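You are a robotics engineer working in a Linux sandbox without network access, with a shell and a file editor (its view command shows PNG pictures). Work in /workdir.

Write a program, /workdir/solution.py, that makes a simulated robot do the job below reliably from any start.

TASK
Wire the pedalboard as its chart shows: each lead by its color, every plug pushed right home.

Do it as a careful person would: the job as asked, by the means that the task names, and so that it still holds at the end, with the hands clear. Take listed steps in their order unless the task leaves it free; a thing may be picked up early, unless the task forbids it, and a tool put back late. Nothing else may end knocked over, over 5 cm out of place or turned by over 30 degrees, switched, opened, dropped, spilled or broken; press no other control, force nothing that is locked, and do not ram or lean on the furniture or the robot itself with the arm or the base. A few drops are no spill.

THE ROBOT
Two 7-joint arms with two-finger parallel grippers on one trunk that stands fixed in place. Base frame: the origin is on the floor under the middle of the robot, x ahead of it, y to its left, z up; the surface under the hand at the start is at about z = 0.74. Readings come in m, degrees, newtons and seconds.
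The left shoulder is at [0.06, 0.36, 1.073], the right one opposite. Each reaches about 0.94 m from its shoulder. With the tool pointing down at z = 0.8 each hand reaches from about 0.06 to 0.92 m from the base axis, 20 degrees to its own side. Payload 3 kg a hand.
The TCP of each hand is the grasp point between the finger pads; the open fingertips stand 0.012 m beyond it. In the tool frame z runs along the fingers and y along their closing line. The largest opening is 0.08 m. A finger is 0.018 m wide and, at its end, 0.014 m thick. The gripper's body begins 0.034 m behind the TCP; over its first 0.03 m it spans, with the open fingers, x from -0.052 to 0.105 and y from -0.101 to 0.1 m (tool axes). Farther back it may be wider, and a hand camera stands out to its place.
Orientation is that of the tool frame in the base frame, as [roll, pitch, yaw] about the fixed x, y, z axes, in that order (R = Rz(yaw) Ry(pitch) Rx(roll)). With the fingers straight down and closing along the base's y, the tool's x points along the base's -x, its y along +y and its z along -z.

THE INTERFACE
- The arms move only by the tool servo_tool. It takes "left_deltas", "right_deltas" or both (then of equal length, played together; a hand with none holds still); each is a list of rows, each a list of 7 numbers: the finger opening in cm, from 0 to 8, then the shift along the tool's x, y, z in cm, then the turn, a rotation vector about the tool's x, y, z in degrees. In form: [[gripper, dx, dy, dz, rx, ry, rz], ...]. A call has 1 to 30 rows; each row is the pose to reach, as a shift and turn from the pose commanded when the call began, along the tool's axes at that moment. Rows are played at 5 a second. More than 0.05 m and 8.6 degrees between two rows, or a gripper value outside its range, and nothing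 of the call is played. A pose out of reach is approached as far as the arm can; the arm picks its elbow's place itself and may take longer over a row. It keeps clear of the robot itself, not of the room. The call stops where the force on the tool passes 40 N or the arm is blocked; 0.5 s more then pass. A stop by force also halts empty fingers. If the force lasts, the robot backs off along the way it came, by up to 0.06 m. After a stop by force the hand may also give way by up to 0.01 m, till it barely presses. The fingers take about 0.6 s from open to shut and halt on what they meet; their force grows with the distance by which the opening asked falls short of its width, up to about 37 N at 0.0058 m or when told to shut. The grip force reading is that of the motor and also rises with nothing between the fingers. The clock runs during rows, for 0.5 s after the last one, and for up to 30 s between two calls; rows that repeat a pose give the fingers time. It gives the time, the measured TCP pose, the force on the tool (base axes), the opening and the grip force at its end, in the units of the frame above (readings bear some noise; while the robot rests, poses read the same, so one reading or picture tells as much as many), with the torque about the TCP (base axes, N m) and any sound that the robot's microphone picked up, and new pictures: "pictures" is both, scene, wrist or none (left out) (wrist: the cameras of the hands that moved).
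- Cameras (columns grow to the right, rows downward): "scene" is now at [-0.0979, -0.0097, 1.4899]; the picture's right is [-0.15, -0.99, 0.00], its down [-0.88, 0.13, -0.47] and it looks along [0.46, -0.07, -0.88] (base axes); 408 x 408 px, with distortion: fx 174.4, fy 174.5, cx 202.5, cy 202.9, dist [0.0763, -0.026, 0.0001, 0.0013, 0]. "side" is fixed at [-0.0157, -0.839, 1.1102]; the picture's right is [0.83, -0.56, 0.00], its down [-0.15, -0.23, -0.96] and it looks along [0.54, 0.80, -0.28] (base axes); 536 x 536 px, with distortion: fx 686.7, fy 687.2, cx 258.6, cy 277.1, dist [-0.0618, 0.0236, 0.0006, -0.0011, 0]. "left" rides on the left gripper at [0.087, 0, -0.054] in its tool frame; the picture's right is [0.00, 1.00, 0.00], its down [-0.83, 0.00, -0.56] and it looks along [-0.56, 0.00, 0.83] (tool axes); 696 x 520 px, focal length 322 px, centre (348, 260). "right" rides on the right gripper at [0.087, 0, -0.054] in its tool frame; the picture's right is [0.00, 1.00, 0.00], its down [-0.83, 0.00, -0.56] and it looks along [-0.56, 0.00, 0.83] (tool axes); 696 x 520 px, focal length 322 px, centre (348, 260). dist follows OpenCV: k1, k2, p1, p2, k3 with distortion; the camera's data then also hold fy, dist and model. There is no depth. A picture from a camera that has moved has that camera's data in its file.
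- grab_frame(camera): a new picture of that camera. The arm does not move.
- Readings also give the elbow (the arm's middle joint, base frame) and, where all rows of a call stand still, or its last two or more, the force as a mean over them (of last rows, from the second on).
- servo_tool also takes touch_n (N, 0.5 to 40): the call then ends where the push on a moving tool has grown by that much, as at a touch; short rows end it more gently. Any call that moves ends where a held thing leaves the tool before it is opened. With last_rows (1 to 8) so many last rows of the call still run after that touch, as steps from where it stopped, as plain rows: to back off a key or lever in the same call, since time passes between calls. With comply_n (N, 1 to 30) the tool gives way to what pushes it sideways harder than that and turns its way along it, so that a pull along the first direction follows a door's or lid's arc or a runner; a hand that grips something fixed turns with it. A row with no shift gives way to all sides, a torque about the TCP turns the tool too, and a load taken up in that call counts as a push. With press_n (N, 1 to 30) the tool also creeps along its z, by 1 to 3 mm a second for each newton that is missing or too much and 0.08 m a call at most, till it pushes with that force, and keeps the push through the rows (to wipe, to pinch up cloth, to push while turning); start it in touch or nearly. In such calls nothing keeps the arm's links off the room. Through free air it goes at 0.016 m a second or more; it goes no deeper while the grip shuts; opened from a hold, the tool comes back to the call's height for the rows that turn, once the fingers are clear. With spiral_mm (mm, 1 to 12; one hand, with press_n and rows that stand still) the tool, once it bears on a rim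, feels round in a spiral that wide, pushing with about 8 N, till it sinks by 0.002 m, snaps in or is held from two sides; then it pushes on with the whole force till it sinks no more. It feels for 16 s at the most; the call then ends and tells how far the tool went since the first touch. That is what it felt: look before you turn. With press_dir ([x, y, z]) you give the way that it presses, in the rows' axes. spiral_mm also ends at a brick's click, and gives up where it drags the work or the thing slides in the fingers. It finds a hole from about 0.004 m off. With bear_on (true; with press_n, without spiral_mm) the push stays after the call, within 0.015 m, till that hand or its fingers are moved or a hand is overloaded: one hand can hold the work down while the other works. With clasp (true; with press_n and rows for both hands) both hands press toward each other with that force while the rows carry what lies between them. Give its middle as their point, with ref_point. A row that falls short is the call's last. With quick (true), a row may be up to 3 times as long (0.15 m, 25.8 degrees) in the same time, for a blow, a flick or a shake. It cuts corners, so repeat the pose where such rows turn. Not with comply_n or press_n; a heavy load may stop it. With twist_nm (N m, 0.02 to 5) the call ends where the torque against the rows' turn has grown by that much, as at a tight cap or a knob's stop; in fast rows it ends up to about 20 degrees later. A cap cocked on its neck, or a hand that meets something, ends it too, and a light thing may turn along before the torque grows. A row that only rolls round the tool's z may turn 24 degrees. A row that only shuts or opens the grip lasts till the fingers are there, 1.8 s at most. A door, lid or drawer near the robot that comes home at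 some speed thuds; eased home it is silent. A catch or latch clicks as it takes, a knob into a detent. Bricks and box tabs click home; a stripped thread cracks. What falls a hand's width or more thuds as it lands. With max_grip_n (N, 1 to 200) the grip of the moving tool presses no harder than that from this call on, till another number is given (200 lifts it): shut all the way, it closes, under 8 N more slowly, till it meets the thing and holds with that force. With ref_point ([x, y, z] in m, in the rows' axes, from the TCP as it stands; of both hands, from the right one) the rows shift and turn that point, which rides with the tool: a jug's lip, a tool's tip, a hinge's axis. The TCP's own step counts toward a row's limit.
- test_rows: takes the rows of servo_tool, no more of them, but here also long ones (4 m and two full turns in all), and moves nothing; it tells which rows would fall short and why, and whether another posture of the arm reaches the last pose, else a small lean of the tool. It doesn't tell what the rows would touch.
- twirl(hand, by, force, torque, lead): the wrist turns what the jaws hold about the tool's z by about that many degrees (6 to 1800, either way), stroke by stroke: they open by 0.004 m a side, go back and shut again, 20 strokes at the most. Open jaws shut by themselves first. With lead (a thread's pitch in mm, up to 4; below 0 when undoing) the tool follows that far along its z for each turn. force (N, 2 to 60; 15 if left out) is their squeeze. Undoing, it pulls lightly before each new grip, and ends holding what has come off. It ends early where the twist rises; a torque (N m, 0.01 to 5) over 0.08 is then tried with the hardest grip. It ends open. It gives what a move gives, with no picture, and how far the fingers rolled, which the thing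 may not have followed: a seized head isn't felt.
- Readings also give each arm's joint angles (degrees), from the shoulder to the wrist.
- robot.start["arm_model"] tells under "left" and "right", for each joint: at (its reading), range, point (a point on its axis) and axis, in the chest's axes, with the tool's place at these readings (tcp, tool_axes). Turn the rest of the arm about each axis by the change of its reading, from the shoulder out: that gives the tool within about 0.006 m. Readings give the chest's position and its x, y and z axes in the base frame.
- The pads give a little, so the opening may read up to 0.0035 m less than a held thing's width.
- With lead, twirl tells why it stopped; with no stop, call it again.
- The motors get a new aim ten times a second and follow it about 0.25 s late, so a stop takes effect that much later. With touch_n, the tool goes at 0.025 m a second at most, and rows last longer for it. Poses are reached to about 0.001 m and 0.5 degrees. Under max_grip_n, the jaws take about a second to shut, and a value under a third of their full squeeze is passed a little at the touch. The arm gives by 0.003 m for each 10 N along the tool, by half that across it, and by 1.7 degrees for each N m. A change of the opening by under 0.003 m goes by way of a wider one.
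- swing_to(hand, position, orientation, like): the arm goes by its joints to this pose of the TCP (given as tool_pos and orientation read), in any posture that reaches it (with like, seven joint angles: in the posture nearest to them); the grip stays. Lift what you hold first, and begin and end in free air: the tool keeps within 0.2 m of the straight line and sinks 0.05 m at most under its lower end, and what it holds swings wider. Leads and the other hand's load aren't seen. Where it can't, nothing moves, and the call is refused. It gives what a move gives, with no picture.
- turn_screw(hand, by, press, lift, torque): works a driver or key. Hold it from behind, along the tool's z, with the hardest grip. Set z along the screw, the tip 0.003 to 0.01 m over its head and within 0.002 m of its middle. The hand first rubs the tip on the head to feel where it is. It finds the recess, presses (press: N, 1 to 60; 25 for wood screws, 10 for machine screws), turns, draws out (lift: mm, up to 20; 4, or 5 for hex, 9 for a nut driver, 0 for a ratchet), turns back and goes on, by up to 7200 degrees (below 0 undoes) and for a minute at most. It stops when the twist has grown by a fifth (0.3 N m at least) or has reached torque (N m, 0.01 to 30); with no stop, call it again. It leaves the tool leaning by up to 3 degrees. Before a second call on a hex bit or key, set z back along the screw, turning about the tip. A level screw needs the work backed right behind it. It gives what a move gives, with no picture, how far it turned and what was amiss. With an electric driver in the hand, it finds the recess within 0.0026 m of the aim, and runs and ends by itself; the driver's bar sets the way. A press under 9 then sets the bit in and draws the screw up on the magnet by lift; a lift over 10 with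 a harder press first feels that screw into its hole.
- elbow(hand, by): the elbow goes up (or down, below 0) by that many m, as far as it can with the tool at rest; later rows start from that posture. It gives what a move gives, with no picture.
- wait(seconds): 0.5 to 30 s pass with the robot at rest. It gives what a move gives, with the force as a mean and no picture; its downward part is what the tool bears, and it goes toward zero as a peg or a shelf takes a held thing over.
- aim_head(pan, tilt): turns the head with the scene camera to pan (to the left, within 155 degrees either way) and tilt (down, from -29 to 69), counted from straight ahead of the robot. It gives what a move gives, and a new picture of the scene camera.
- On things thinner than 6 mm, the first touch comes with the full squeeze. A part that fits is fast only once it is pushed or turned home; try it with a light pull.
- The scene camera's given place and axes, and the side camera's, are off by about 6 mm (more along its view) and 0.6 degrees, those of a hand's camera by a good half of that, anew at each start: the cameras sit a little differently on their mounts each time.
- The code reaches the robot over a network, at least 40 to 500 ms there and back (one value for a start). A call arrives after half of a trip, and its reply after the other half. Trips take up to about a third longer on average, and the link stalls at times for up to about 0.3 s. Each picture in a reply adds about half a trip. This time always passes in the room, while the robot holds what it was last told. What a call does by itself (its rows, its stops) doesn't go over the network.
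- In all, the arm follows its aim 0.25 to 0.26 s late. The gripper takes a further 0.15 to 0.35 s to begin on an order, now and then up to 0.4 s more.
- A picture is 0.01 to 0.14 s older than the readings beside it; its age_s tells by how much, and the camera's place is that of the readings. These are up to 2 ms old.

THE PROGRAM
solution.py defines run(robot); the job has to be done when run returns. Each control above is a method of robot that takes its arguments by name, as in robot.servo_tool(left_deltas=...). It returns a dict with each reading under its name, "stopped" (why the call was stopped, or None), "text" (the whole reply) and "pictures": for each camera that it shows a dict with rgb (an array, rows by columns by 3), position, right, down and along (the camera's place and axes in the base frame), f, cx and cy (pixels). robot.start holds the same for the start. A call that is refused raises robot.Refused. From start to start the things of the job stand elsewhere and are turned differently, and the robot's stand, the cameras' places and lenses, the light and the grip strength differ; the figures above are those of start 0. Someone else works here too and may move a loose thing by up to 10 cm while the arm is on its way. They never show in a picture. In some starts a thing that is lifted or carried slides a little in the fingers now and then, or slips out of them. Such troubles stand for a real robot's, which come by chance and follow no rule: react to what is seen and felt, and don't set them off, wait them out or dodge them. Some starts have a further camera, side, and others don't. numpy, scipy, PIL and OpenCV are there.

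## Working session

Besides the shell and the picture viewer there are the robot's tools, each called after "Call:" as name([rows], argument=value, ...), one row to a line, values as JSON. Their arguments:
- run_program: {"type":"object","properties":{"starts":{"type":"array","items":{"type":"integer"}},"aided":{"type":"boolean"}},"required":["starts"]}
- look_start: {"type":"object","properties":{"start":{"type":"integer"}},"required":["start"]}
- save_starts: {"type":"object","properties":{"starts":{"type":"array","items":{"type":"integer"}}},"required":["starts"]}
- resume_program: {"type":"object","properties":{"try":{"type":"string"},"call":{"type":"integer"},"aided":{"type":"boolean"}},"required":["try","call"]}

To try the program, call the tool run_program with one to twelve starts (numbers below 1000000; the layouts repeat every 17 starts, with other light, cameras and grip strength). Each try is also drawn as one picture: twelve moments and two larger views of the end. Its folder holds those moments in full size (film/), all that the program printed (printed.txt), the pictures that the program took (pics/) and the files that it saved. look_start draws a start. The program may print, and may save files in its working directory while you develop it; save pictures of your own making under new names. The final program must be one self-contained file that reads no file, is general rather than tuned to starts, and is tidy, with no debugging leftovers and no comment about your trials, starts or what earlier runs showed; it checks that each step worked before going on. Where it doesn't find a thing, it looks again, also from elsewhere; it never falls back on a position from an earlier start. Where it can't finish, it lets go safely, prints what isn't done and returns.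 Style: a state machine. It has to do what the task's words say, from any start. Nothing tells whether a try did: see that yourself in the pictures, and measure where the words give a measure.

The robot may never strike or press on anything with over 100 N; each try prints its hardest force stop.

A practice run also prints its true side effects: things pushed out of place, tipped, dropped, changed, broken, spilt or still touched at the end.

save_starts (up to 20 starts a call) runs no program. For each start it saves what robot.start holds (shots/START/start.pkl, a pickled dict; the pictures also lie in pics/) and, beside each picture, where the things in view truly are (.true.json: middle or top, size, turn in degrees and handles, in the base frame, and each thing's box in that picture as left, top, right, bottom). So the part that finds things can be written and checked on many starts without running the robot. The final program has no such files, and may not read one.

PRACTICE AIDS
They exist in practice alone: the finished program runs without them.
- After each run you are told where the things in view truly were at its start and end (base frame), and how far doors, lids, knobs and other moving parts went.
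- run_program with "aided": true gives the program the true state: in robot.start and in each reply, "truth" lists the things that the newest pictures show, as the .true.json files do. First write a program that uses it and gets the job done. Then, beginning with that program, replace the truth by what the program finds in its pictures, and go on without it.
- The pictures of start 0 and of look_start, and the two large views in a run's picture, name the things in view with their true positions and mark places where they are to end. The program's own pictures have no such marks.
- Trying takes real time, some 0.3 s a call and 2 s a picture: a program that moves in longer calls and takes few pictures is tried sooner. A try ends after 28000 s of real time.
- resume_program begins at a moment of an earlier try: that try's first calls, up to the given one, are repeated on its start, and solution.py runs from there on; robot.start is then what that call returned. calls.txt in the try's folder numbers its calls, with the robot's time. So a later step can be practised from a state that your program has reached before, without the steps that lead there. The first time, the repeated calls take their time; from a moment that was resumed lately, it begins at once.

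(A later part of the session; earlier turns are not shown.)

View /workdir/view/a.png

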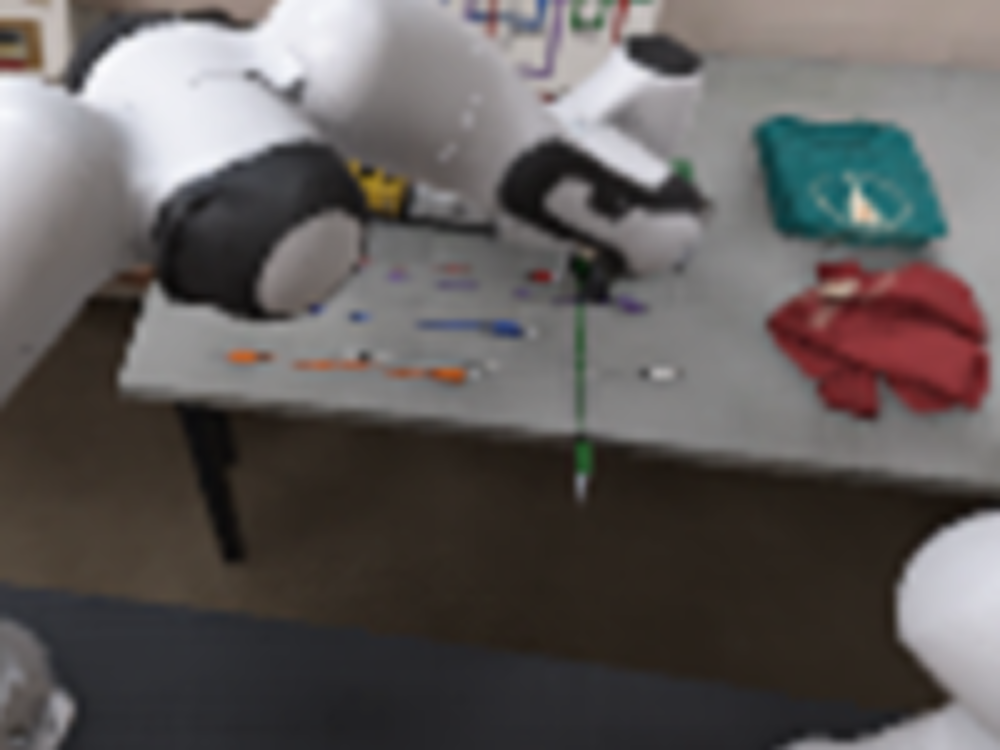

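```bash
cd /workdir; ls; wc -l src/*.py; cat build.sh; cat src/a_head.py src/f_table.py
```

```text
__pycache__
best_018.py
build.sh
pics
runs
shots
solution.py
src
start0
tools
view
   226 src/a_head.py
   122 src/b_board.py
    42 src/c_chart.py
   212 src/d_plugs.py
   107 src/e_held.py
   145 src/f_table.py
   211 src/m_arms.py
   164 src/n_grasps.py
   119 src/o_ways.py
   188 src/p_plan.py
   499 src/q_job.py
    53 src/z_tail.py
  2088 total
#!/bin/bash
# build.sh [extra.py] : dev build with logging tail;  build.sh final : clean build (drops lines marked #DEV)
cd /workdir
if [ "$1" = final ]; then cat src/[a-y]_*.py | grep -v '#DEV$' > solution.py; else cat src/[a-y]_*.py src/z_tail.py $1 > solution.py; fi
python3 -m py_compile solution.py && wc -l solution.py; date
"""Wire a pedalboard as its chart shows.

A state machine calibrates the hand cameras on the jacks, reads the chart, and then, plug by
plug, looks at the table, picks a plug up, measures how it sits in the fingers and pushes it
home. Lengths are in metres and angles in degrees.
"""
import collections
import functools
import itertools
from dataclasses import dataclass, replace

import cv2
import numpy as np
from scipy import ndimage
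from scipy.optimize import least_squares
from scipy.spatial.distance import cdist
from scipy.spatial.transform import Rotation

HANDS = ("left", "right")
UP = np.array([0.0, 0.0, 1.0])
TABLE_Z = 0.74


# ---------------------------------------------------------------- the things of the job

@dataclass(frozen=True)
class PlugShape:
    """A plug along its axis: a black cone at the cable, a coloured body, a metal pin.

    `play` is how far it may seem to stand out of its jack when it is home.
    """
    body: float
    radius: float
    pin: float
    pin_radius: float
    cable_radius: float
    rounding: float
    play: float
    cone: float = 0.0109
    cone_radius: float = 0.00403


AUDIO = PlugShape(0.034, 0.0067, 0.029, 0.0032, 0.00223, 0.00135, 0.0015)
DC = PlugShape(0.027, 0.00547, 0.009, 0.00275, 0.00162, 0.0007, 0.0022)
LEAD_SHAPE = {"orange": AUDIO, "blue": AUDIO, "green": AUDIO, "white": DC, "purple": DC, "red": DC}
CABLE_LENGTH = {"orange": 0.18, "blue": 0.31, "green": 0.18, "white": 0.30, "purple": 0.30, "red": 0.37}
HUE = {"red": 0.0, "orange": 24.0, "yellow": 47.0, "green": 125.0, "blue": 218.0, "purple": 272.0}

# The board's frame has its origin at the middle jack, x into the pedals and y to the left.
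JACKS = (("fuzz in", 0.256, AUDIO), ("fuzz out", 0.194, AUDIO),
         ("tremolo in", 0.149, AUDIO), ("tremolo DC", 0.118, DC), ("tremolo out", 0.087, AUDIO),
         ("9 V", 0.038, DC), ("12 V", 0.0, DC), ("18 V", -0.038, DC),
         ("chorus in", -0.087, AUDIO), ("chorus DC", -0.118, DC), ("chorus out", -0.149, AUDIO),
         ("delay in", -0.194, AUDIO), ("delay DC", -0.225, DC), ("delay out", -0.256, AUDIO))
JACK_Y = np.array([jack[1] for jack in JACKS])
JACK_HEIGHT = 0.046
SINKS_IN = 0.0018
PEDALS = (("red", 0.225), ("yellow", 0.118), ("blue", -0.118), ("green", -0.225))
PEDAL_TOP = 0.020
KNOB_TOP = 0.036


# ---------------------------------------------------------------- geometry

def turn(axis, angle):
    cos, sin = np.cos(np.radians(angle)), np.sin(np.radians(angle))
    return np.array({"x": [[1, 0, 0], [0, cos, -sin], [0, sin, cos]],
                     "y": [[cos, 0, sin], [0, 1, 0], [-sin, 0, cos]],
                     "z": [[cos, -sin, 0], [sin, cos, 0], [0, 0, 1]]}[axis])


def tool_axes(yaw, tilt=0.0, roll=0.0):
    """Fingers down, the camera looking towards `yaw`; tilt swings the fingers forward."""
    return turn("z", yaw) @ turn("x", roll) @ turn("y", -tilt) @ np.diag([-1.0, 1.0, -1.0])


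def direction(yaw, pitch=0.0):
    yaw, pitch = np.radians(yaw), np.radians(pitch)
    return np.array([np.cos(yaw) * np.cos(pitch), np.sin(yaw) * np.cos(pitch), np.sin(pitch)])


def level(yaws):
    return np.stack([np.cos(np.radians(yaws)), np.sin(np.radians(yaws))], -1)


def bearing(vectors):
    return np.degrees(np.arctan2(vectors[..., 1], vectors[..., 0]))


def wrap(angle):
    return (angle + 180.0) % 360.0 - 180.0


def unit(vector):
    return vector / np.linalg.norm(vector, axis=-1, keepdims=True)


def remembered(method):
    """Keeps a method's results for as long as its object lives."""
    @functools.wraps(method)
    def recall(self, *arguments):
        results, key = self.__dict__.setdefault("results", {}), (method.__name__, *arguments)
        if key not in results:
            results[key] = method(self, *arguments)
        return results[key]
    return recall


def grid(*ranges):
    """All combinations of the given values, in the last axis."""
    return np.stack(np.meshgrid(*ranges, indexing="ij"), -1)


class Board:
    def __init__(self, x, y, z, yaw):
        self.origin = np.array([x, y, z], float)
        self.yaw = float(yaw)
        self.axes = turn("z", yaw)

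    def to_base(self, points):
        return self.origin + np.asarray(points, float) @ self.axes.T

    def to_board(self, points):
        return (np.asarray(points, float) - self.origin) @ self.axes

    def jack(self, index):
        return self.origin + np.multiply.outer(JACK_Y[index], self.axes[:, 1])


# ---------------------------------------------------------------- cameras

class Camera:
    """A hand's camera: where it sits in the tool frame, and its colour cast."""

    def __init__(self, picture, tcp, axes):
        self.f = picture["f"]
        self.centre = np.array([picture["cx"], picture["cy"]]) - 0.5
        self.given_place = axes.T @ (np.array(picture["position"]) - tcp)
        given = np.column_stack([picture[key] for key in ("right", "down", "along")])
        self.given_axes = Rotation.from_matrix(axes.T @ given).as_matrix()
        self.white = np.full(3, 160.0, np.float32)
        self.correct(np.zeros(6))

    def correct(self, error):
        self.error = np.array(error)
        self.place = self.given_place + error[:3]
        self.axes = Rotation.from_rotvec(error[3:]).as_matrix() @ self.given_axes


class View:
    """A picture of a hand's camera, with the tool's pose when it was taken."""

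    def __init__(self, camera, rgb, tcp, axes, opening):
        self.camera, self.rgb, self.tcp, self.axes, self.opening = camera, rgb, tcp, axes, opening
        self.free = self.finger_mask()

    @property
    def eye(self):
        return self.tcp + self.axes @ self.camera.place

    @property
    def image(self):
        """Colours relative to that of the table."""
        return self.rgb.astype(np.float32) / self.camera.white

    def project(self, points):
        local = (np.asarray(points) - self.eye) @ (self.axes @ self.camera.axes)
        return self.camera.centre + self.camera.f * local[..., :2] / np.maximum(local[..., 2:], 1e-3)

    def ray(self, pixels):
        flat = (np.asarray(pixels, float) - self.camera.centre) / self.camera.f
        local = np.concatenate([flat, np.ones_like(flat[..., :1])], -1)
        return local @ (self.axes @ self.camera.axes).T

    def finger_mask(self):
        """1 where the picture shows the room, 0 where the hand's own fingers may be."""
        mask = np.ones(self.rgb.shape[:2], np.uint8)
        margin = 0.0005 if self.camera.error.any() else 0.004
        for side in (-1, 1):
            def slab(inner, outer, z):
                ys = side * (self.opening / 2 + np.array([inner - margin, outer + margin]))
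                return grid([-0.0095, 0.0095], ys, [z]).reshape(-1, 3)
            pad = [slab(0.0, 0.015, 0.012 + margin), slab(0.0, 0.015, -0.009 - margin)]
            shank = [slab(0.008, 0.016, -0.008), slab(0.008, 0.030, -0.026), slab(0.006, 0.030, -0.04)]
            for part in (pad, shank):
                pixels = self.project(self.tcp + np.vstack(part) @ self.axes.T)
                cv2.fillConvexPoly(mask, cv2.convexHull(np.round(pixels).astype(np.int32)), 0)
        return mask

    def sample(self, points, image=None):
        """Colours at a 2-D array of points, and which of these the picture shows."""
        pixels = self.project(points).astype(np.float32)
        return lookup(self.image if image is None else image, pixels), lookup(self.free, pixels) > 0


def lookup(image, pixels):
    return cv2.remap(image, np.ascontiguousarray(pixels, np.float32), None, cv2.INTER_LINEAR)


def disc(size):
    return cv2.getStructuringElement(cv2.MORPH_ELLIPSE, (size, size))


def ramp(value, low, high):
    return np.clip((value - low) / (high - low), 0.0, 1.0)


def colour_share(image, colour, glare=0.0):
    """How surely each pixel has this saturated colour, from 0 to 1, allowing for so much glare."""
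    hue, saturation, value = np.moveaxis(cv2.cvtColor(image, cv2.COLOR_RGB2HSV), -1, 0)
    width = 11.0 if colour in ("red", "orange", "yellow") else 26.0
    pale = (0.42 if colour == "orange" else 0.25) - glare
    off = np.abs(wrap(hue - HUE[colour]))
    return ramp(off, 1.3 * width, 0.8 * width) * ramp(saturation, pale, pale + 0.25) * ramp(value, 0.06, 0.14)


def set_white(view):
    """Takes the camera's white from the grey that fills most of a picture of the table."""
    pixels = view.rgb[view.free > 0][::7].astype(np.float32)
    pixels = pixels[pixels.min(1) > 0.8 * np.median(pixels.min(1))]
    cast = np.log(pixels[:, [0, 2]] / pixels[:, 1:2])
    counts, red, blue = np.histogram2d(*cast.T, bins=60, range=[[-0.3, 0.3], [-0.45, 0.3]])
    i, j = np.unravel_index(ndimage.gaussian_filter(counts, 1.5).argmax(), counts.shape)
    near = np.hypot(cast[:, 0] - red[i], cast[:, 1] - blue[j]) < 0.05
    view.camera.white = np.median(pixels[near], 0).astype(np.float32)



# ---------------------------------------------------------------- what lies on the table

CELL = 0.001
MAP_X, MAP_Y = np.arange(-0.38, 0.0, CELL), np.arange(-0.48, 0.48, CELL)
TRACE_STEP = 0.005
RAISED_REACH = {1: 0.115, 2: 0.165}


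class Table:
    """The loose plugs before the board, and maps of the cables, drawn in the board's frame."""

    def __init__(self, pictures):
        self.pictures = pictures
        self.board, self.plugged = pictures[0].board, pictures[0].plugged
        self.points = self.board.to_base(grid(MAP_X, MAP_Y, [0.003 - JACK_HEIGHT])[:, :, 0]).astype(np.float32)
        self.pixels = [shades.view.project(self.points).astype(np.float32) for shades in pictures]
        self.nearest = np.argmin([np.linalg.norm((self.points - shades.view.eye)[..., :2], axis=-1) - lookup(shades.view.free, pixels)
                                  for shades, pixels in zip(pictures, self.pixels)], 0).astype(np.uint8)
        self.lying = {colour: self.mosaic([shades.cable(colour) for shades in pictures]) for colour in LEAD_SHAPE}
        self.raised = self.raised_cables()
        self.plugs = {}

    def mosaic(self, images):
        return np.choose(self.nearest, [lookup(image.astype(np.float32), pixels) for image, pixels in zip(images, self.pixels)])

    def cells(self, points):
        return (self.board.to_board(points)[..., 1::-1] - [MAP_Y[0], MAP_X[0]]) / CELL

    def at(self, chart, points):
        """The values of a map at these points."""
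        cells = self.cells(points)
        return lookup(chart, cells.reshape(-1, cells.shape[-2], 2)).reshape(cells.shape[:-1] + chart.shape[2:])

    def raised_cables(self):
        """For each lead that is plugged in, where all pictures allow its cable to stand above the table."""
        ends = collections.Counter(self.plugged.values())
        raised = {colour: np.zeros_like(self.lying[colour]) for colour in ends}
        absent = {colour: [(1 - cv2.dilate(shades.cable(colour), disc(3))) * shades.view.free
                           for shades in self.pictures] for colour in ends}
        rows = MAP_X > -RAISED_REACH[2]
        for height in np.arange(0.008, 0.045, 0.004) if ends else ():
            pixels = [shades.view.project(self.points[rows] + height * UP) for shades in self.pictures]
            shown = np.max([lookup(shades.view.free, where) for shades, where in zip(self.pictures, pixels)], 0)
            for colour, count in ends.items():
                there = shown * (1 - np.max([lookup(image, where) for image, where in zip(absent[colour], pixels)], 0))
                raised[colour][rows] = np.maximum(raised[colour][rows], there * (MAP_X[rows, None] > -RAISED_REACH[count]))
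        return raised

    def loops(self):
        """A map of the cables of the leads that are plugged in."""
        return np.max([0 * self.margin, *self.raised.values(), *(self.lying[colour] for colour in self.raised)], 0)

    def margin(self):
        """How far each spot lies within the grey table top; below 0 outside it."""
        bare = self.mosaic([(shades.chroma < 0.16) * (shades.image.mean(-1) > 0.45) * shades.view.free for shades in self.pictures])
        bare = cv2.morphologyEx((bare > 0.5).astype(np.uint8), cv2.MORPH_OPEN, disc(7))
        bare[np.ix_(MAP_X > -0.17, np.abs(MAP_Y) < 0.27)] = 1
        labels, _ = ndimage.label(cv2.morphologyEx(bare, cv2.MORPH_CLOSE, np.ones((41, 41))))
        top = ndimage.binary_fill_holes(labels == labels[-1, len(MAP_Y) // 2]).astype(np.uint8)
        return CELL * (cv2.distanceTransform(top, cv2.DIST_L2, 3) - cv2.distanceTransform(1 - top, cv2.DIST_L2, 3))

    def find_plugs(self, colour, count):
        """Notes the clearest plugs of this colour on the table, `count` at the most."""
        found = merge_plugs([plug for shades in self.pictures for plug in shades.plugs(colour)]) if count else []
        self.plugs[colour] = [plug for plug in found if self.at(self.margin, plug.centre[None])[0] > -0.025][:count]

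    def trace(self, colour, start, yaw, length):
        """Follows a cable from `start`, in steps of TRACE_STEP, for as long as it shows."""
        ridge = cv2.GaussianBlur(self.lying[colour], (0, 0), 1.2)
        bends = np.arange(-40.0, 40.1, 4.0)
        points, unseen = [np.array([start[0], start[1], TABLE_Z + 0.003])], 0
        while len(points) * TRACE_STEP < length and unseen < 6:
            ways = direction(yaw + bends, 0 * bends).T
            ahead = points[-1] + np.array([0.8, 1.3, 1.8])[:, None] * TRACE_STEP * ways[:, None]
            scores = self.at(ridge, ahead).mean(1) - 0.002 * np.abs(bends)
            unseen = 0 if scores.max() > 0.25 else unseen + 1
            yaw += 0.0 if unseen else bends[scores.argmax()]
            points.append(points[-1] + TRACE_STEP * direction(yaw))
        return np.array(points[:len(points) - unseen])

    def cable_of(self, plug):
        return self.trace(plug.colour, plug.root, plug.yaw + 180.0, CABLE_LENGTH[plug.colour])

    @remembered
    def course(self, colour):
        """Points along the middle of a loose lead, a fifth of a step apart."""
        lines = [np.vstack([plug.along(plug.shape.body / 2 - np.arange(0.0, 0.03, TRACE_STEP)), self.cable_of(plug)])
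                 for plug in self.plugs[colour]]
        lines = [np.vstack([line, line[-1] + np.outer([1, 2, 3], line[-1] - line[-2])]) for line in lines]
        return np.vstack([np.zeros((0, 3))] + [line[:-1] + share * np.diff(line, axis=0) for line in lines for share in np.arange(5) / 5])

    def lies_on(self, upper, lower):
        """True if the two loose leads cross and it is the upper's colour that shows there."""
        near = cdist(self.course(upper)[:, :2], self.course(lower)[:, :2]) < 0.005
        if not near.any():
            return False
        hiding = self.at(self.lying[upper], self.course(lower)[near.any(0)]).sum()
        hidden = self.at(self.lying[lower], self.course(upper)[near.any(1)]).sum()
        return hiding > 1.3 * hidden + 1.5

    def pinned(self, colour):
        """True if this loose lead crosses one that is plugged in."""
        return bool(np.sum(self.at(self.loops, self.course(colour)) > 0.5) > 1)

    def plug_at_end(self, colour, cable):
        """A stand-in, with no score, for a plug that doesn't show: it lies where its cable ends."""
        shape = LEAD_SHAPE[colour]
        yaw = bearing(cable[-1] - cable[-4]) if len(cable) > 3 else 0.0
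        return Plug(colour, cable[-1] + (shape.cone + shape.body / 2) * direction(yaw), yaw)

    def cable_from(self, jack):
        """The cable that leaves the plug in this jack."""
        colour, shape = self.plugged[jack], JACKS[jack][2]
        root = self.board.to_base([-shape.body - shape.cone, JACK_Y[jack], 0.0])
        eye = min((shades.view.eye for shades in self.pictures), key=lambda eye: np.linalg.norm(eye - root))
        start = eye + (root - eye) * (eye[2] - TABLE_Z) / (eye[2] - root[2])
        return self.trace(colour, start, self.board.yaw + 180.0, 1.1 * CABLE_LENGTH[colour])

    def stroke(self, chart, start, end, radius, value):
        cv2.line(chart, *(tuple(map(int, np.round(self.cells(point)))) for point in (start, end)), value, int(round(2 * radius / CELL)))

    def obstacles(self, plug):
        """A map of what may be in the way of this plug, in three layers: other plugs, lying cables, raised cables."""
        solid = np.zeros_like(self.lying[plug.colour])
        for other in itertools.chain(*self.plugs.values()):
            if not other.same_as(plug):
                shape = other.shape
                self.stroke(solid, *other.along(np.array([-1, 1]) * (shape.body / 2 - 0.003)), shape.radius, 1.0)
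                self.stroke(solid, other.root, other.along(shape.body / 2 + shape.pin - 0.002), shape.pin_radius, 1.0)
        white = self.lying["white"].copy()
        self.stroke(white, plug.along(plug.shape.body / 2), plug.tip, plug.shape.pin_radius + 0.002, 0.0)
        lying, raised = (np.max([0 * solid, *(chart for colour, chart in charts.items() if colour != plug.colour)], 0)
                         for charts in ({**self.lying, "white": white}, self.raised))
        return np.dstack([solid, lying, raised])

    @remembered
    def crowding(self, plug, doubt):
        """A map of how hard it would be to pick this plug up if it came to lie within about `doubt` of each spot."""
        obstacles = cv2.dilate((cv2.blur(self.obstacles(plug), (3, 3)) > 0.5).astype(np.uint8), disc(41))
        cost = obstacles @ np.float32([5.0, 1.5, 5.0]) + 12.0 * ramp(self.margin, 0.03, 0.0)
        return cv2.GaussianBlur(cost.astype(np.float32), (0, 0), doubt / CELL)
```

```bash
cd /workdir; cat src/o_ways.py src/p_plan.py
```

```text
# ---------------------------------------------------------------- where to carry a plug

CARRY_HEIGHT = 0.095
HANG_CLEAR = 0.03
STIFF_LENGTH = 0.06

# How far a cable bends before it shoves its free end about: the least share of its length that it spans, and its sway.
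CABLE_PLAY = {"orange": (0.97, 50.0), "green": (0.97, 50.0), "blue": (0.83, 85.0),
              "white": (0.3, 130.0), "purple": (0.3, 130.0), "red": (0.3, 130.0)}


def lead_length(colour):
    """From the middle of one plug to that of the other."""
    return CABLE_LENGTH[colour] + 2 * LEAD_SHAPE[colour].cone + LEAD_SHAPE[colour].body


def root_at(jack):
    """Where the cable leaves a plug in this jack, in the board's frame."""
    shape = JACKS[jack][2]
    return np.array([-shape.body - shape.cone, JACK_Y[jack]])


def final_bend(first, second):
    """By how much a cable turns on its way from one jack to the other."""
    return -180.0 if JACK_Y[second] > JACK_Y[first] else 180.0


def turn_left(spots, yaws, first, second):
    """The yaws, from the board's, of plugs whose cable comes from `first`, counted so that no loop is left at 0."""
    chord = wrap(bearing(spots - root_at(first)) - 180.0)
    return chord + wrap(yaws - 180.0 - chord) - final_bend(first, second)


def arc_end(length, bends):
    """Where a cable that leaves the pedals squarely ends if it bends evenly."""
    bends = np.radians(bends)
    return -length * np.stack([np.sinc(bends / np.pi), bends / 2 * np.sinc(bends / 2 / np.pi) ** 2], -1)


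def spot_costs(table, crowding, spots, yaws):
    """How hard plugs would be to pick up from these spots of the board's frame."""
    lack = spots[:, 0] + 0.07 + 0.045 * np.abs(np.sin(np.radians(yaws)))
    points = table.board.to_base(np.c_[spots, 0 * yaws])
    return table.at(crowding, points) + 5.0 * ramp(lack, -0.02, 0.06) + 20.0 * ramp(np.abs(spots[:, 1]), 0.3, 0.4)


def drag(tail, board, ways):
    """Follows a lead's other plug on its leash; `ways` hold x, y, height and yaw of the carried one.

    Gives the tail's tracks since it last hung free, its last yaws, the least share of the leash
    that was drawn out, and how far the cable pushed the tail instead of pulling it.
    """
    leash, (span, sway) = lead_length(tail.colour) - STIFF_LENGTH, CABLE_PLAY[tail.colour]
    tracks = np.tile(board.to_board(tail.centre)[:2], (len(ways), 1, 1))
    pointing = np.tile(level(tail.yaw - board.yaw), (len(ways), 1))
    drawn, pushed = np.ones(len(ways)), np.zeros(len(ways))
    for leg, share in itertools.product(range(ways.shape[1] - 1), np.linspace(0.125, 1.0, 8)):
        hand = (1 - share) * ways[:, leg] + share * ways[:, leg + 1]
        anchor, back = hand[:, :2] - STIFF_LENGTH * level(hand[:, 3]), hand[:, 3] + 180.0
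        distance = np.linalg.norm(tracks[:, -1] - anchor, axis=1)
        reach = 0.97 * np.sqrt(np.maximum(leash ** 2 - hand[:, 2] ** 2, 0.0))
        away = level(back + np.clip(wrap(bearing(tracks[:, -1] - anchor) - back), -sway, sway))
        spots = anchor + np.clip(distance, span * reach, reach)[:, None] * away
        pointing = unit(pointing + np.linalg.norm(spots - tracks[:, -1], axis=1, keepdims=True) / 0.03 * away)
        drawn = np.minimum(drawn, np.hypot(distance, hand[:, 2]) / leash)
        pushed += np.maximum(span * reach - distance, 0.0)
        tracks = np.hstack([tracks, spots[:, None]])
        hangs = hand[:, 2] > lead_length(tail.colour)
        tracks[hangs], drawn[hangs], pushed[hangs] = spots[hangs, None], 1.0, 0.0
        pointing[hangs] = unit(spots - ways[:, -1, :2])[hangs]
    return tracks, bearing(pointing), drawn, pushed


def low_ways(start, goal):
    """Ways on which the lead's tail is towed over the table."""
    vias = grid([-0.12, -0.16, -0.2], np.arange(-0.28, 0.281, 0.04), [CARRY_HEIGHT], [(start[3] + goal[3]) / 2]).reshape(-1, 4)
    return np.stack(np.broadcast_arrays(start, start, np.vstack([(start + goal) / 2, vias]), goal), 1)


def high_ways(start, goal, colour):
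    """Ways on which the lead is lifted till it hangs free, and its tail is set down on the way to the jack."""
    height = lead_length(colour) + HANG_CLEAR
    vias = grid(np.arange(-0.16, -0.05, 0.025), np.arange(-0.34, 0.341, 0.03), [height], [goal[3]]).reshape(-1, 4)
    top = np.r_[np.clip(start[0], -0.16, -0.1), np.clip(start[1], -0.25, 0.25), height, start[3]]
    return np.stack(np.broadcast_arrays(start, top, vias, goal), 1)


def first_ways(table, tail, start, goal, jacks, pinned):
    """Ways for a loose lead's first plug, with their costs, the best first; they differ in where they leave its tail.

    `jacks` are the jacks for this plug and for the tail. A lead that is `pinned` under others must be lifted free.
    """
    board = table.board
    start, goal = (np.r_[board.to_board(pose.position)[:2], CARRY_HEIGHT, pose.yaw - board.yaw] for pose in (start, goal))
    ways = np.vstack([low_ways(start, goal), high_ways(start, goal, tail.colour)])
    ways = np.hstack([ways, ways[:, -1:] + [0.045, 0.0, JACK_HEIGHT - CARRY_HEIGHT, 0.0]])
    tracks, yaws, drawn, pushed = drag(tail, board, ways)
    spots, tracks = tracks[:, -1], board.to_base(np.dstack([tracks, 0 * tracks[..., :1]]))
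    turns = turn_left(spots, yaws, *jacks)
    low = 10.0 * pinned + 20.0 * pushed + 10.0 * (table.at(table.margin, board.to_base(ways[:, 2, :3] * [1, 1, 0])) < 0.04)
    costs = (spot_costs(table, table.crowding(tail, 0.018), spots, yaws) + np.where(ways[:, 2, 2] > CARRY_HEIGHT, 1.5, low)
             + 3.0 * np.linalg.norm(np.diff(tracks, axis=1), axis=-1).sum(1) + 5.0 * pushed
             + 4.0 * ramp(drawn, 0.8, 0.4) + 1.0 * table.at(table.loops, tracks).max(1)
             + 2.0 * ramp(table.at(table.margin, tracks[:, 8:]).min(1), 0.02, -0.04)
             + 3.0 * ramp(turns, 110.0, 170.0) + 3.0 * ramp(turns, -160.0, -230.0) + 3.0 * ramp(np.abs(turns), 190.0, 260.0)
             + 3.0 * ramp(np.abs(wrap(yaws - bearing(spots - root_at(jacks[0])))), 60.0, 130.0))
    for index in np.argsort(costs)[:40]:
        first_ways.tail = spots[index] * 1000, round(yaws[index]), "%.2f %.2f c%.1f" % (drawn[index], pushed[index], costs[index]), "pinned" * pinned  #DEV
        yield float(costs[index]), [Pose(board.to_base([x, y, height - JACK_HEIGHT]), board.yaw + yaw) for x, y, height, yaw in ways[index, 1:3]]


def u_turn(board, length, start, goal, bend):
    """A way along which a cable that is plugged in bends as an even arc. `bend` is its bend at the start."""
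    shares = np.linspace(0.0, 1.0, 9)
    arc = arc_end(length, bend + shares * (goal.yaw - start.yaw))
    bulges = (arc - arc[0] - np.outer(shares, arc[-1] - arc[0])) @ board.axes[:, :2].T
    return [Pose.of(start.values + share * (goal.values - start.values)).shifted(0.7 * bulge) for share, bulge in zip(shares, bulges)]


# ---------------------------------------------------------------- choosing what to do next

SIDE = {"left": 1.0, "right": -1.0}
OTHER = {"left": "right", "right": "left"}
TRAVEL_Z = 0.89
CARRY_Z = TABLE_Z + CARRY_HEIGHT
HOVER_Z = 0.82
FAIR_COST = 8.0


@dataclass
class Errand:
    """One plug on its way to a jack, or, if not `direct`, only to a better place on the table."""
    hand: str
    grasp: Grasp
    jack: int
    direct: bool
    lap: float = 0.0
    unplug: bool = False
    hold: np.ndarray = None
    origin: Pose = None
    misses: int = 0

    @property
    def plug(self):
        return self.grasp.plug


def top_view(grasp):
    """The pose that has the hand's camera right above the grasp."""
    return Pose(grasp.point + 0.07 * direction(grasp.pose.yaw), grasp.pose.yaw, -15.0).at_height(TRAVEL_Z)


def at_jack(board, jack, gap=0.0):
    return Pose(board.to_base([-0.012 - gap, JACK_Y[jack], 0.007]), board.yaw, TILTS[0])


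class Planner:
    """Weighs the errands that the table allows. `failures` are the errands that went wrong so far."""

    def __init__(self, table, wiring, chains, failures):
        self.table, self.board, self.wiring, self.chains, self.failures = table, table.board, wiring, chains, failures
        for colour in wiring:
            table.find_plugs(colour, len(self.open_jacks(colour)))

    def open_jacks(self, colour):
        return [jack for jack in self.wiring[colour] if jack not in self.table.plugged]

    def other_jack(self, colour, jack):
        return sum(self.wiring[colour]) - jack

    def setbacks(self, colour):
        return sum(failure.plug.colour == colour for failure in self.failures)

    def ranked(self, grasps):
        """The best grasp of each kind and skew, those like earlier failures at a higher cost."""
        def cost(grasp):
            return grasp.cost + 3.0 * sum(grasp.like(failure.grasp) for failure in self.failures)
        best = {}
        for grasp in sorted((replace(grasp, cost=cost(grasp)) for grasp in grasps), key=lambda grasp: grasp.cost):
            best.setdefault((grasp.kind, grasp.skew), grasp)
        return list(best.values())

    def tail_of(self, plug):
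        others = [other for other in self.table.plugs[plug.colour] if not other.same_as(plug)]
        if others:
            return max(others, key=lambda other: np.linalg.norm(other.centre - plug.centre))
        return self.table.plug_at_end(plug.colour, self.table.cable_of(plug))

    def first_ways(self, plug, start, goal, jack):
        pinned = not self.loose(plug.colour) or self.table.pinned(plug.colour)
        return first_ways(self.table, self.tail_of(plug), start, goal, (jack, self.other_jack(plug.colour, jack)), pinned)

    def loose(self, colour):
        return len(self.open_jacks(colour)) == 2

    def pile(self, colour, beneath=()):
        """This lead, after the loose ones that lie on it."""
        uppers = [other for other in self.wiring if other not in (colour, *beneath)
                  and self.loose(other) and self.loose(colour) and self.table.lies_on(other, colour)]
        return [lead for upper in uppers for lead in self.pile(upper, (colour, *beneath))] + [colour]

    def nested(self, colour):
        """True if this lead's jacks lie between those of another."""
        return any(min(jacks) < min(self.wiring[colour]) and max(self.wiring[colour]) < max(jacks) for jacks in self.wiring.values())

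    def lead_order(self, begun):
        """A lead that was begun comes first, then a nested one, then those nearest to the board; one that gives trouble waits."""
        def urgency(colour):
            nearest = min((-self.board.to_board(plug.centre)[0] for plug in self.table.plugs[colour]), default=1.0)
            return self.loose(colour), colour != begun, not self.nested(colour), nearest
        order = [lead for colour in sorted(filter(self.open_jacks, self.wiring), key=urgency) for lead in self.pile(colour)]
        return sorted(dict.fromkeys(order), key=lambda colour: self.setbacks(colour) // 3)

    @remembered
    def choices(self, colour):
        """The grasps for the next plug of this lead, each with its rank and its jack, the best first."""
        table, board, jacks, choices = self.table, self.board, self.open_jacks(colour), []
        plugs, first = table.plugs[colour], self.other_jack(colour, jacks[0])
        if len(jacks) == 1 and not plugs:
            plugs = [table.plug_at_end(colour, table.cable_from(first))]
        for plug in plugs:
            spot, yaw = board.to_board(plug.centre)[:2], wrap(plug.yaw - board.yaw)
            plug = replace(plug, yaw=board.yaw + (turn_left(spot, yaw, first, jacks[0]) if len(jacks) == 1 else yaw))
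            options, cable = Grasps(plug, table), table.cable_of(plug)
            grasps = self.ranked(options.of_body() + options.of_cable(cable) + options.rakes(cable))
            for jack in jacks:
                rank = 0.0
                if len(jacks) == 2:
                    rank = next(self.first_ways(plug, Pose(plug.centre, plug.yaw), at_jack(board, jack, 0.06), jack))[0]
                dev("  ", colour, jack, plug_text(board, plug), "%.1f" % rank, grasp_text(grasps[0]) if grasps else None)  #DEV
                choices += [(rank + grasp.cost, grasp, jack) for grasp in grasps]
        return sorted(choices, key=lambda choice: choice[0])

    def errands(self, grasp, jack):
        """The errands of the hands that can do this grasp, each with what it adds to the rank."""
        laps = [0.0, -360.0 * np.sign(grasp.pose.yaw)] if abs(grasp.pose.yaw) > 130 else [0.0]
        for hand, lap in itertools.product(HANDS, laps):
            turned = grasp.turned(lap)
            strain = self.chains[hand].strain([turned.pose, top_view(turned)])
            if strain < 1.0:
                direct = grasp.kind == "body" and not lap and self.chains[hand].strain([at_jack(self.board, jack)]) < 1.0
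                detour = grasp.kind == "body" and not direct
                failed = sum(failure.hand == hand and failure.plug.same_as(grasp.plug) for failure in self.failures)
                yield 3.0 * detour + strain ** 2 + 1.0 * failed, Errand(hand, turned, jack, direct, lap)

    @remembered
    def best_errand(self, colour, most_cost):
        least, best = np.inf, None
        for rank, grasp, jack in self.choices(colour):
            for extra, errand in self.errands(grasp, jack) if rank + 0.2 < least and grasp.cost < most_cost else ():
                if rank + extra < least:
                    least, best = rank + extra, errand
        return best

    def next_errand(self, begun):
        """The best errand of the first lead that has a fair one, or else of the first that has any."""
        order = self.lead_order(begun)
        dev("   order", order)  #DEV
        errands = (self.best_errand(colour, most_cost) for most_cost in (FAIR_COST, np.inf) for colour in order)
        return next(filter(None, errands), None)

    def way(self, errand, start, goal, to_jack):
        """The poses through which the held plug goes from start to goal."""
        colour, board = errand.plug.colour, self.board
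        first = self.other_jack(colour, errand.jack)
        if first in self.table.plugged:
            bend = final_bend(first, errand.jack) + start.yaw - errand.lap - board.yaw
            return u_turn(board, CABLE_LENGTH[colour], start, goal, bend)
        for _, vias in self.first_ways(errand.plug, start, goal, errand.jack) if to_jack else ():
            if self.chains[errand.hand].strain(vias) < 1.0:
                dev("   via", board.to_board(vias[1].position) * 1000 + [0, 0, 46], "tail", *first_ways.tail)  #DEV
                return [*(replace(via, tilt=start.tilt) for via in vias), goal]
        return [goal]

    def resting_place(self, errand, here):
        """A pose that lays the held plug on a clear spot from which it can go to its jack; None if there is none."""
        plug, board, ahead = errand.plug, self.board, errand.hold[0]
        first = self.other_jack(plug.colour, errand.jack)
        poses = grid(np.arange(-0.25, -0.085, 0.01), np.arange(-0.3, 0.301, 0.015), np.arange(-150.0, 151.0, 20.0)).reshape(-1, 3)
        spots, yaws = poses[:, :2], poses[:, 2]
        fingers = spots - ahead * level(yaws)
        margins = self.table.at(self.table.margin, board.to_base(poses * [1, 1, 0]))
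        costs = (spot_costs(self.table, self.table.crowding(plug, 0.005), spots, yaws)
                 + 0.012 * np.maximum(np.abs(yaws) - 70, 0) + 2.0 * ramp(margins, 0.07, 0.03)
                 + 6.0 * np.linalg.norm(fingers - board.to_board(here.position)[:2], axis=1)
                 + (0.005 + 0.2 * abs(ahead)) * np.abs(yaws + board.yaw + errand.lap - here.yaw))
        for earlier in [errand, *self.failures]:
            costs += 2.0 * ramp(np.linalg.norm(spots - board.to_board(earlier.plug.centre)[:2], axis=1), 0.03, 0.01)
        if first in self.table.plugged:
            length = CABLE_LENGTH[plug.colour] + plug.shape.cone + plug.shape.body / 2
            costs += 15.0 * np.linalg.norm(spots - root_at(first) - arc_end(length, final_bend(first, errand.jack) + yaws), axis=1)
            costs += 100.0 * (np.linalg.norm(fingers - root_at(first), axis=1) > 0.88 * (length - ahead))
        else:
            away = spots - board.to_board(self.tail_of(plug).centre)[:2]
            costs += 0.04 * np.maximum(np.abs(wrap(yaws - bearing(away))) - 20.0, 0.0)
            costs += 4.0 * ramp(np.linalg.norm(away, axis=1) / lead_length(plug.colour), 0.95, 0.6)
        for index in np.argsort(costs)[:150:2]:
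            again = Pose(board.to_base([*spots[index], 0.014 - JACK_HEIGHT]), board.yaw + yaws[index], TILTS[0])
            place = replace(again.at(board.to_base([*fingers[index], 0.0])), yaw=again.yaw + errand.lap, tilt=here.tilt)
            place = place.at_height(errand.origin.position[2])
            if (clearance(board, self.table.plugged, place, 0.04) > 0.012 and self.chains[errand.hand].strain([place]) < 1.0
                    and any(chain.strain([again, at_jack(board, errand.jack)]) < 0.9 for chain in self.chains.values())):
                dev("   place", spots[index] * 1000, yaws[index], "%.1f" % costs[index])  #DEV
                return place
        return None
```

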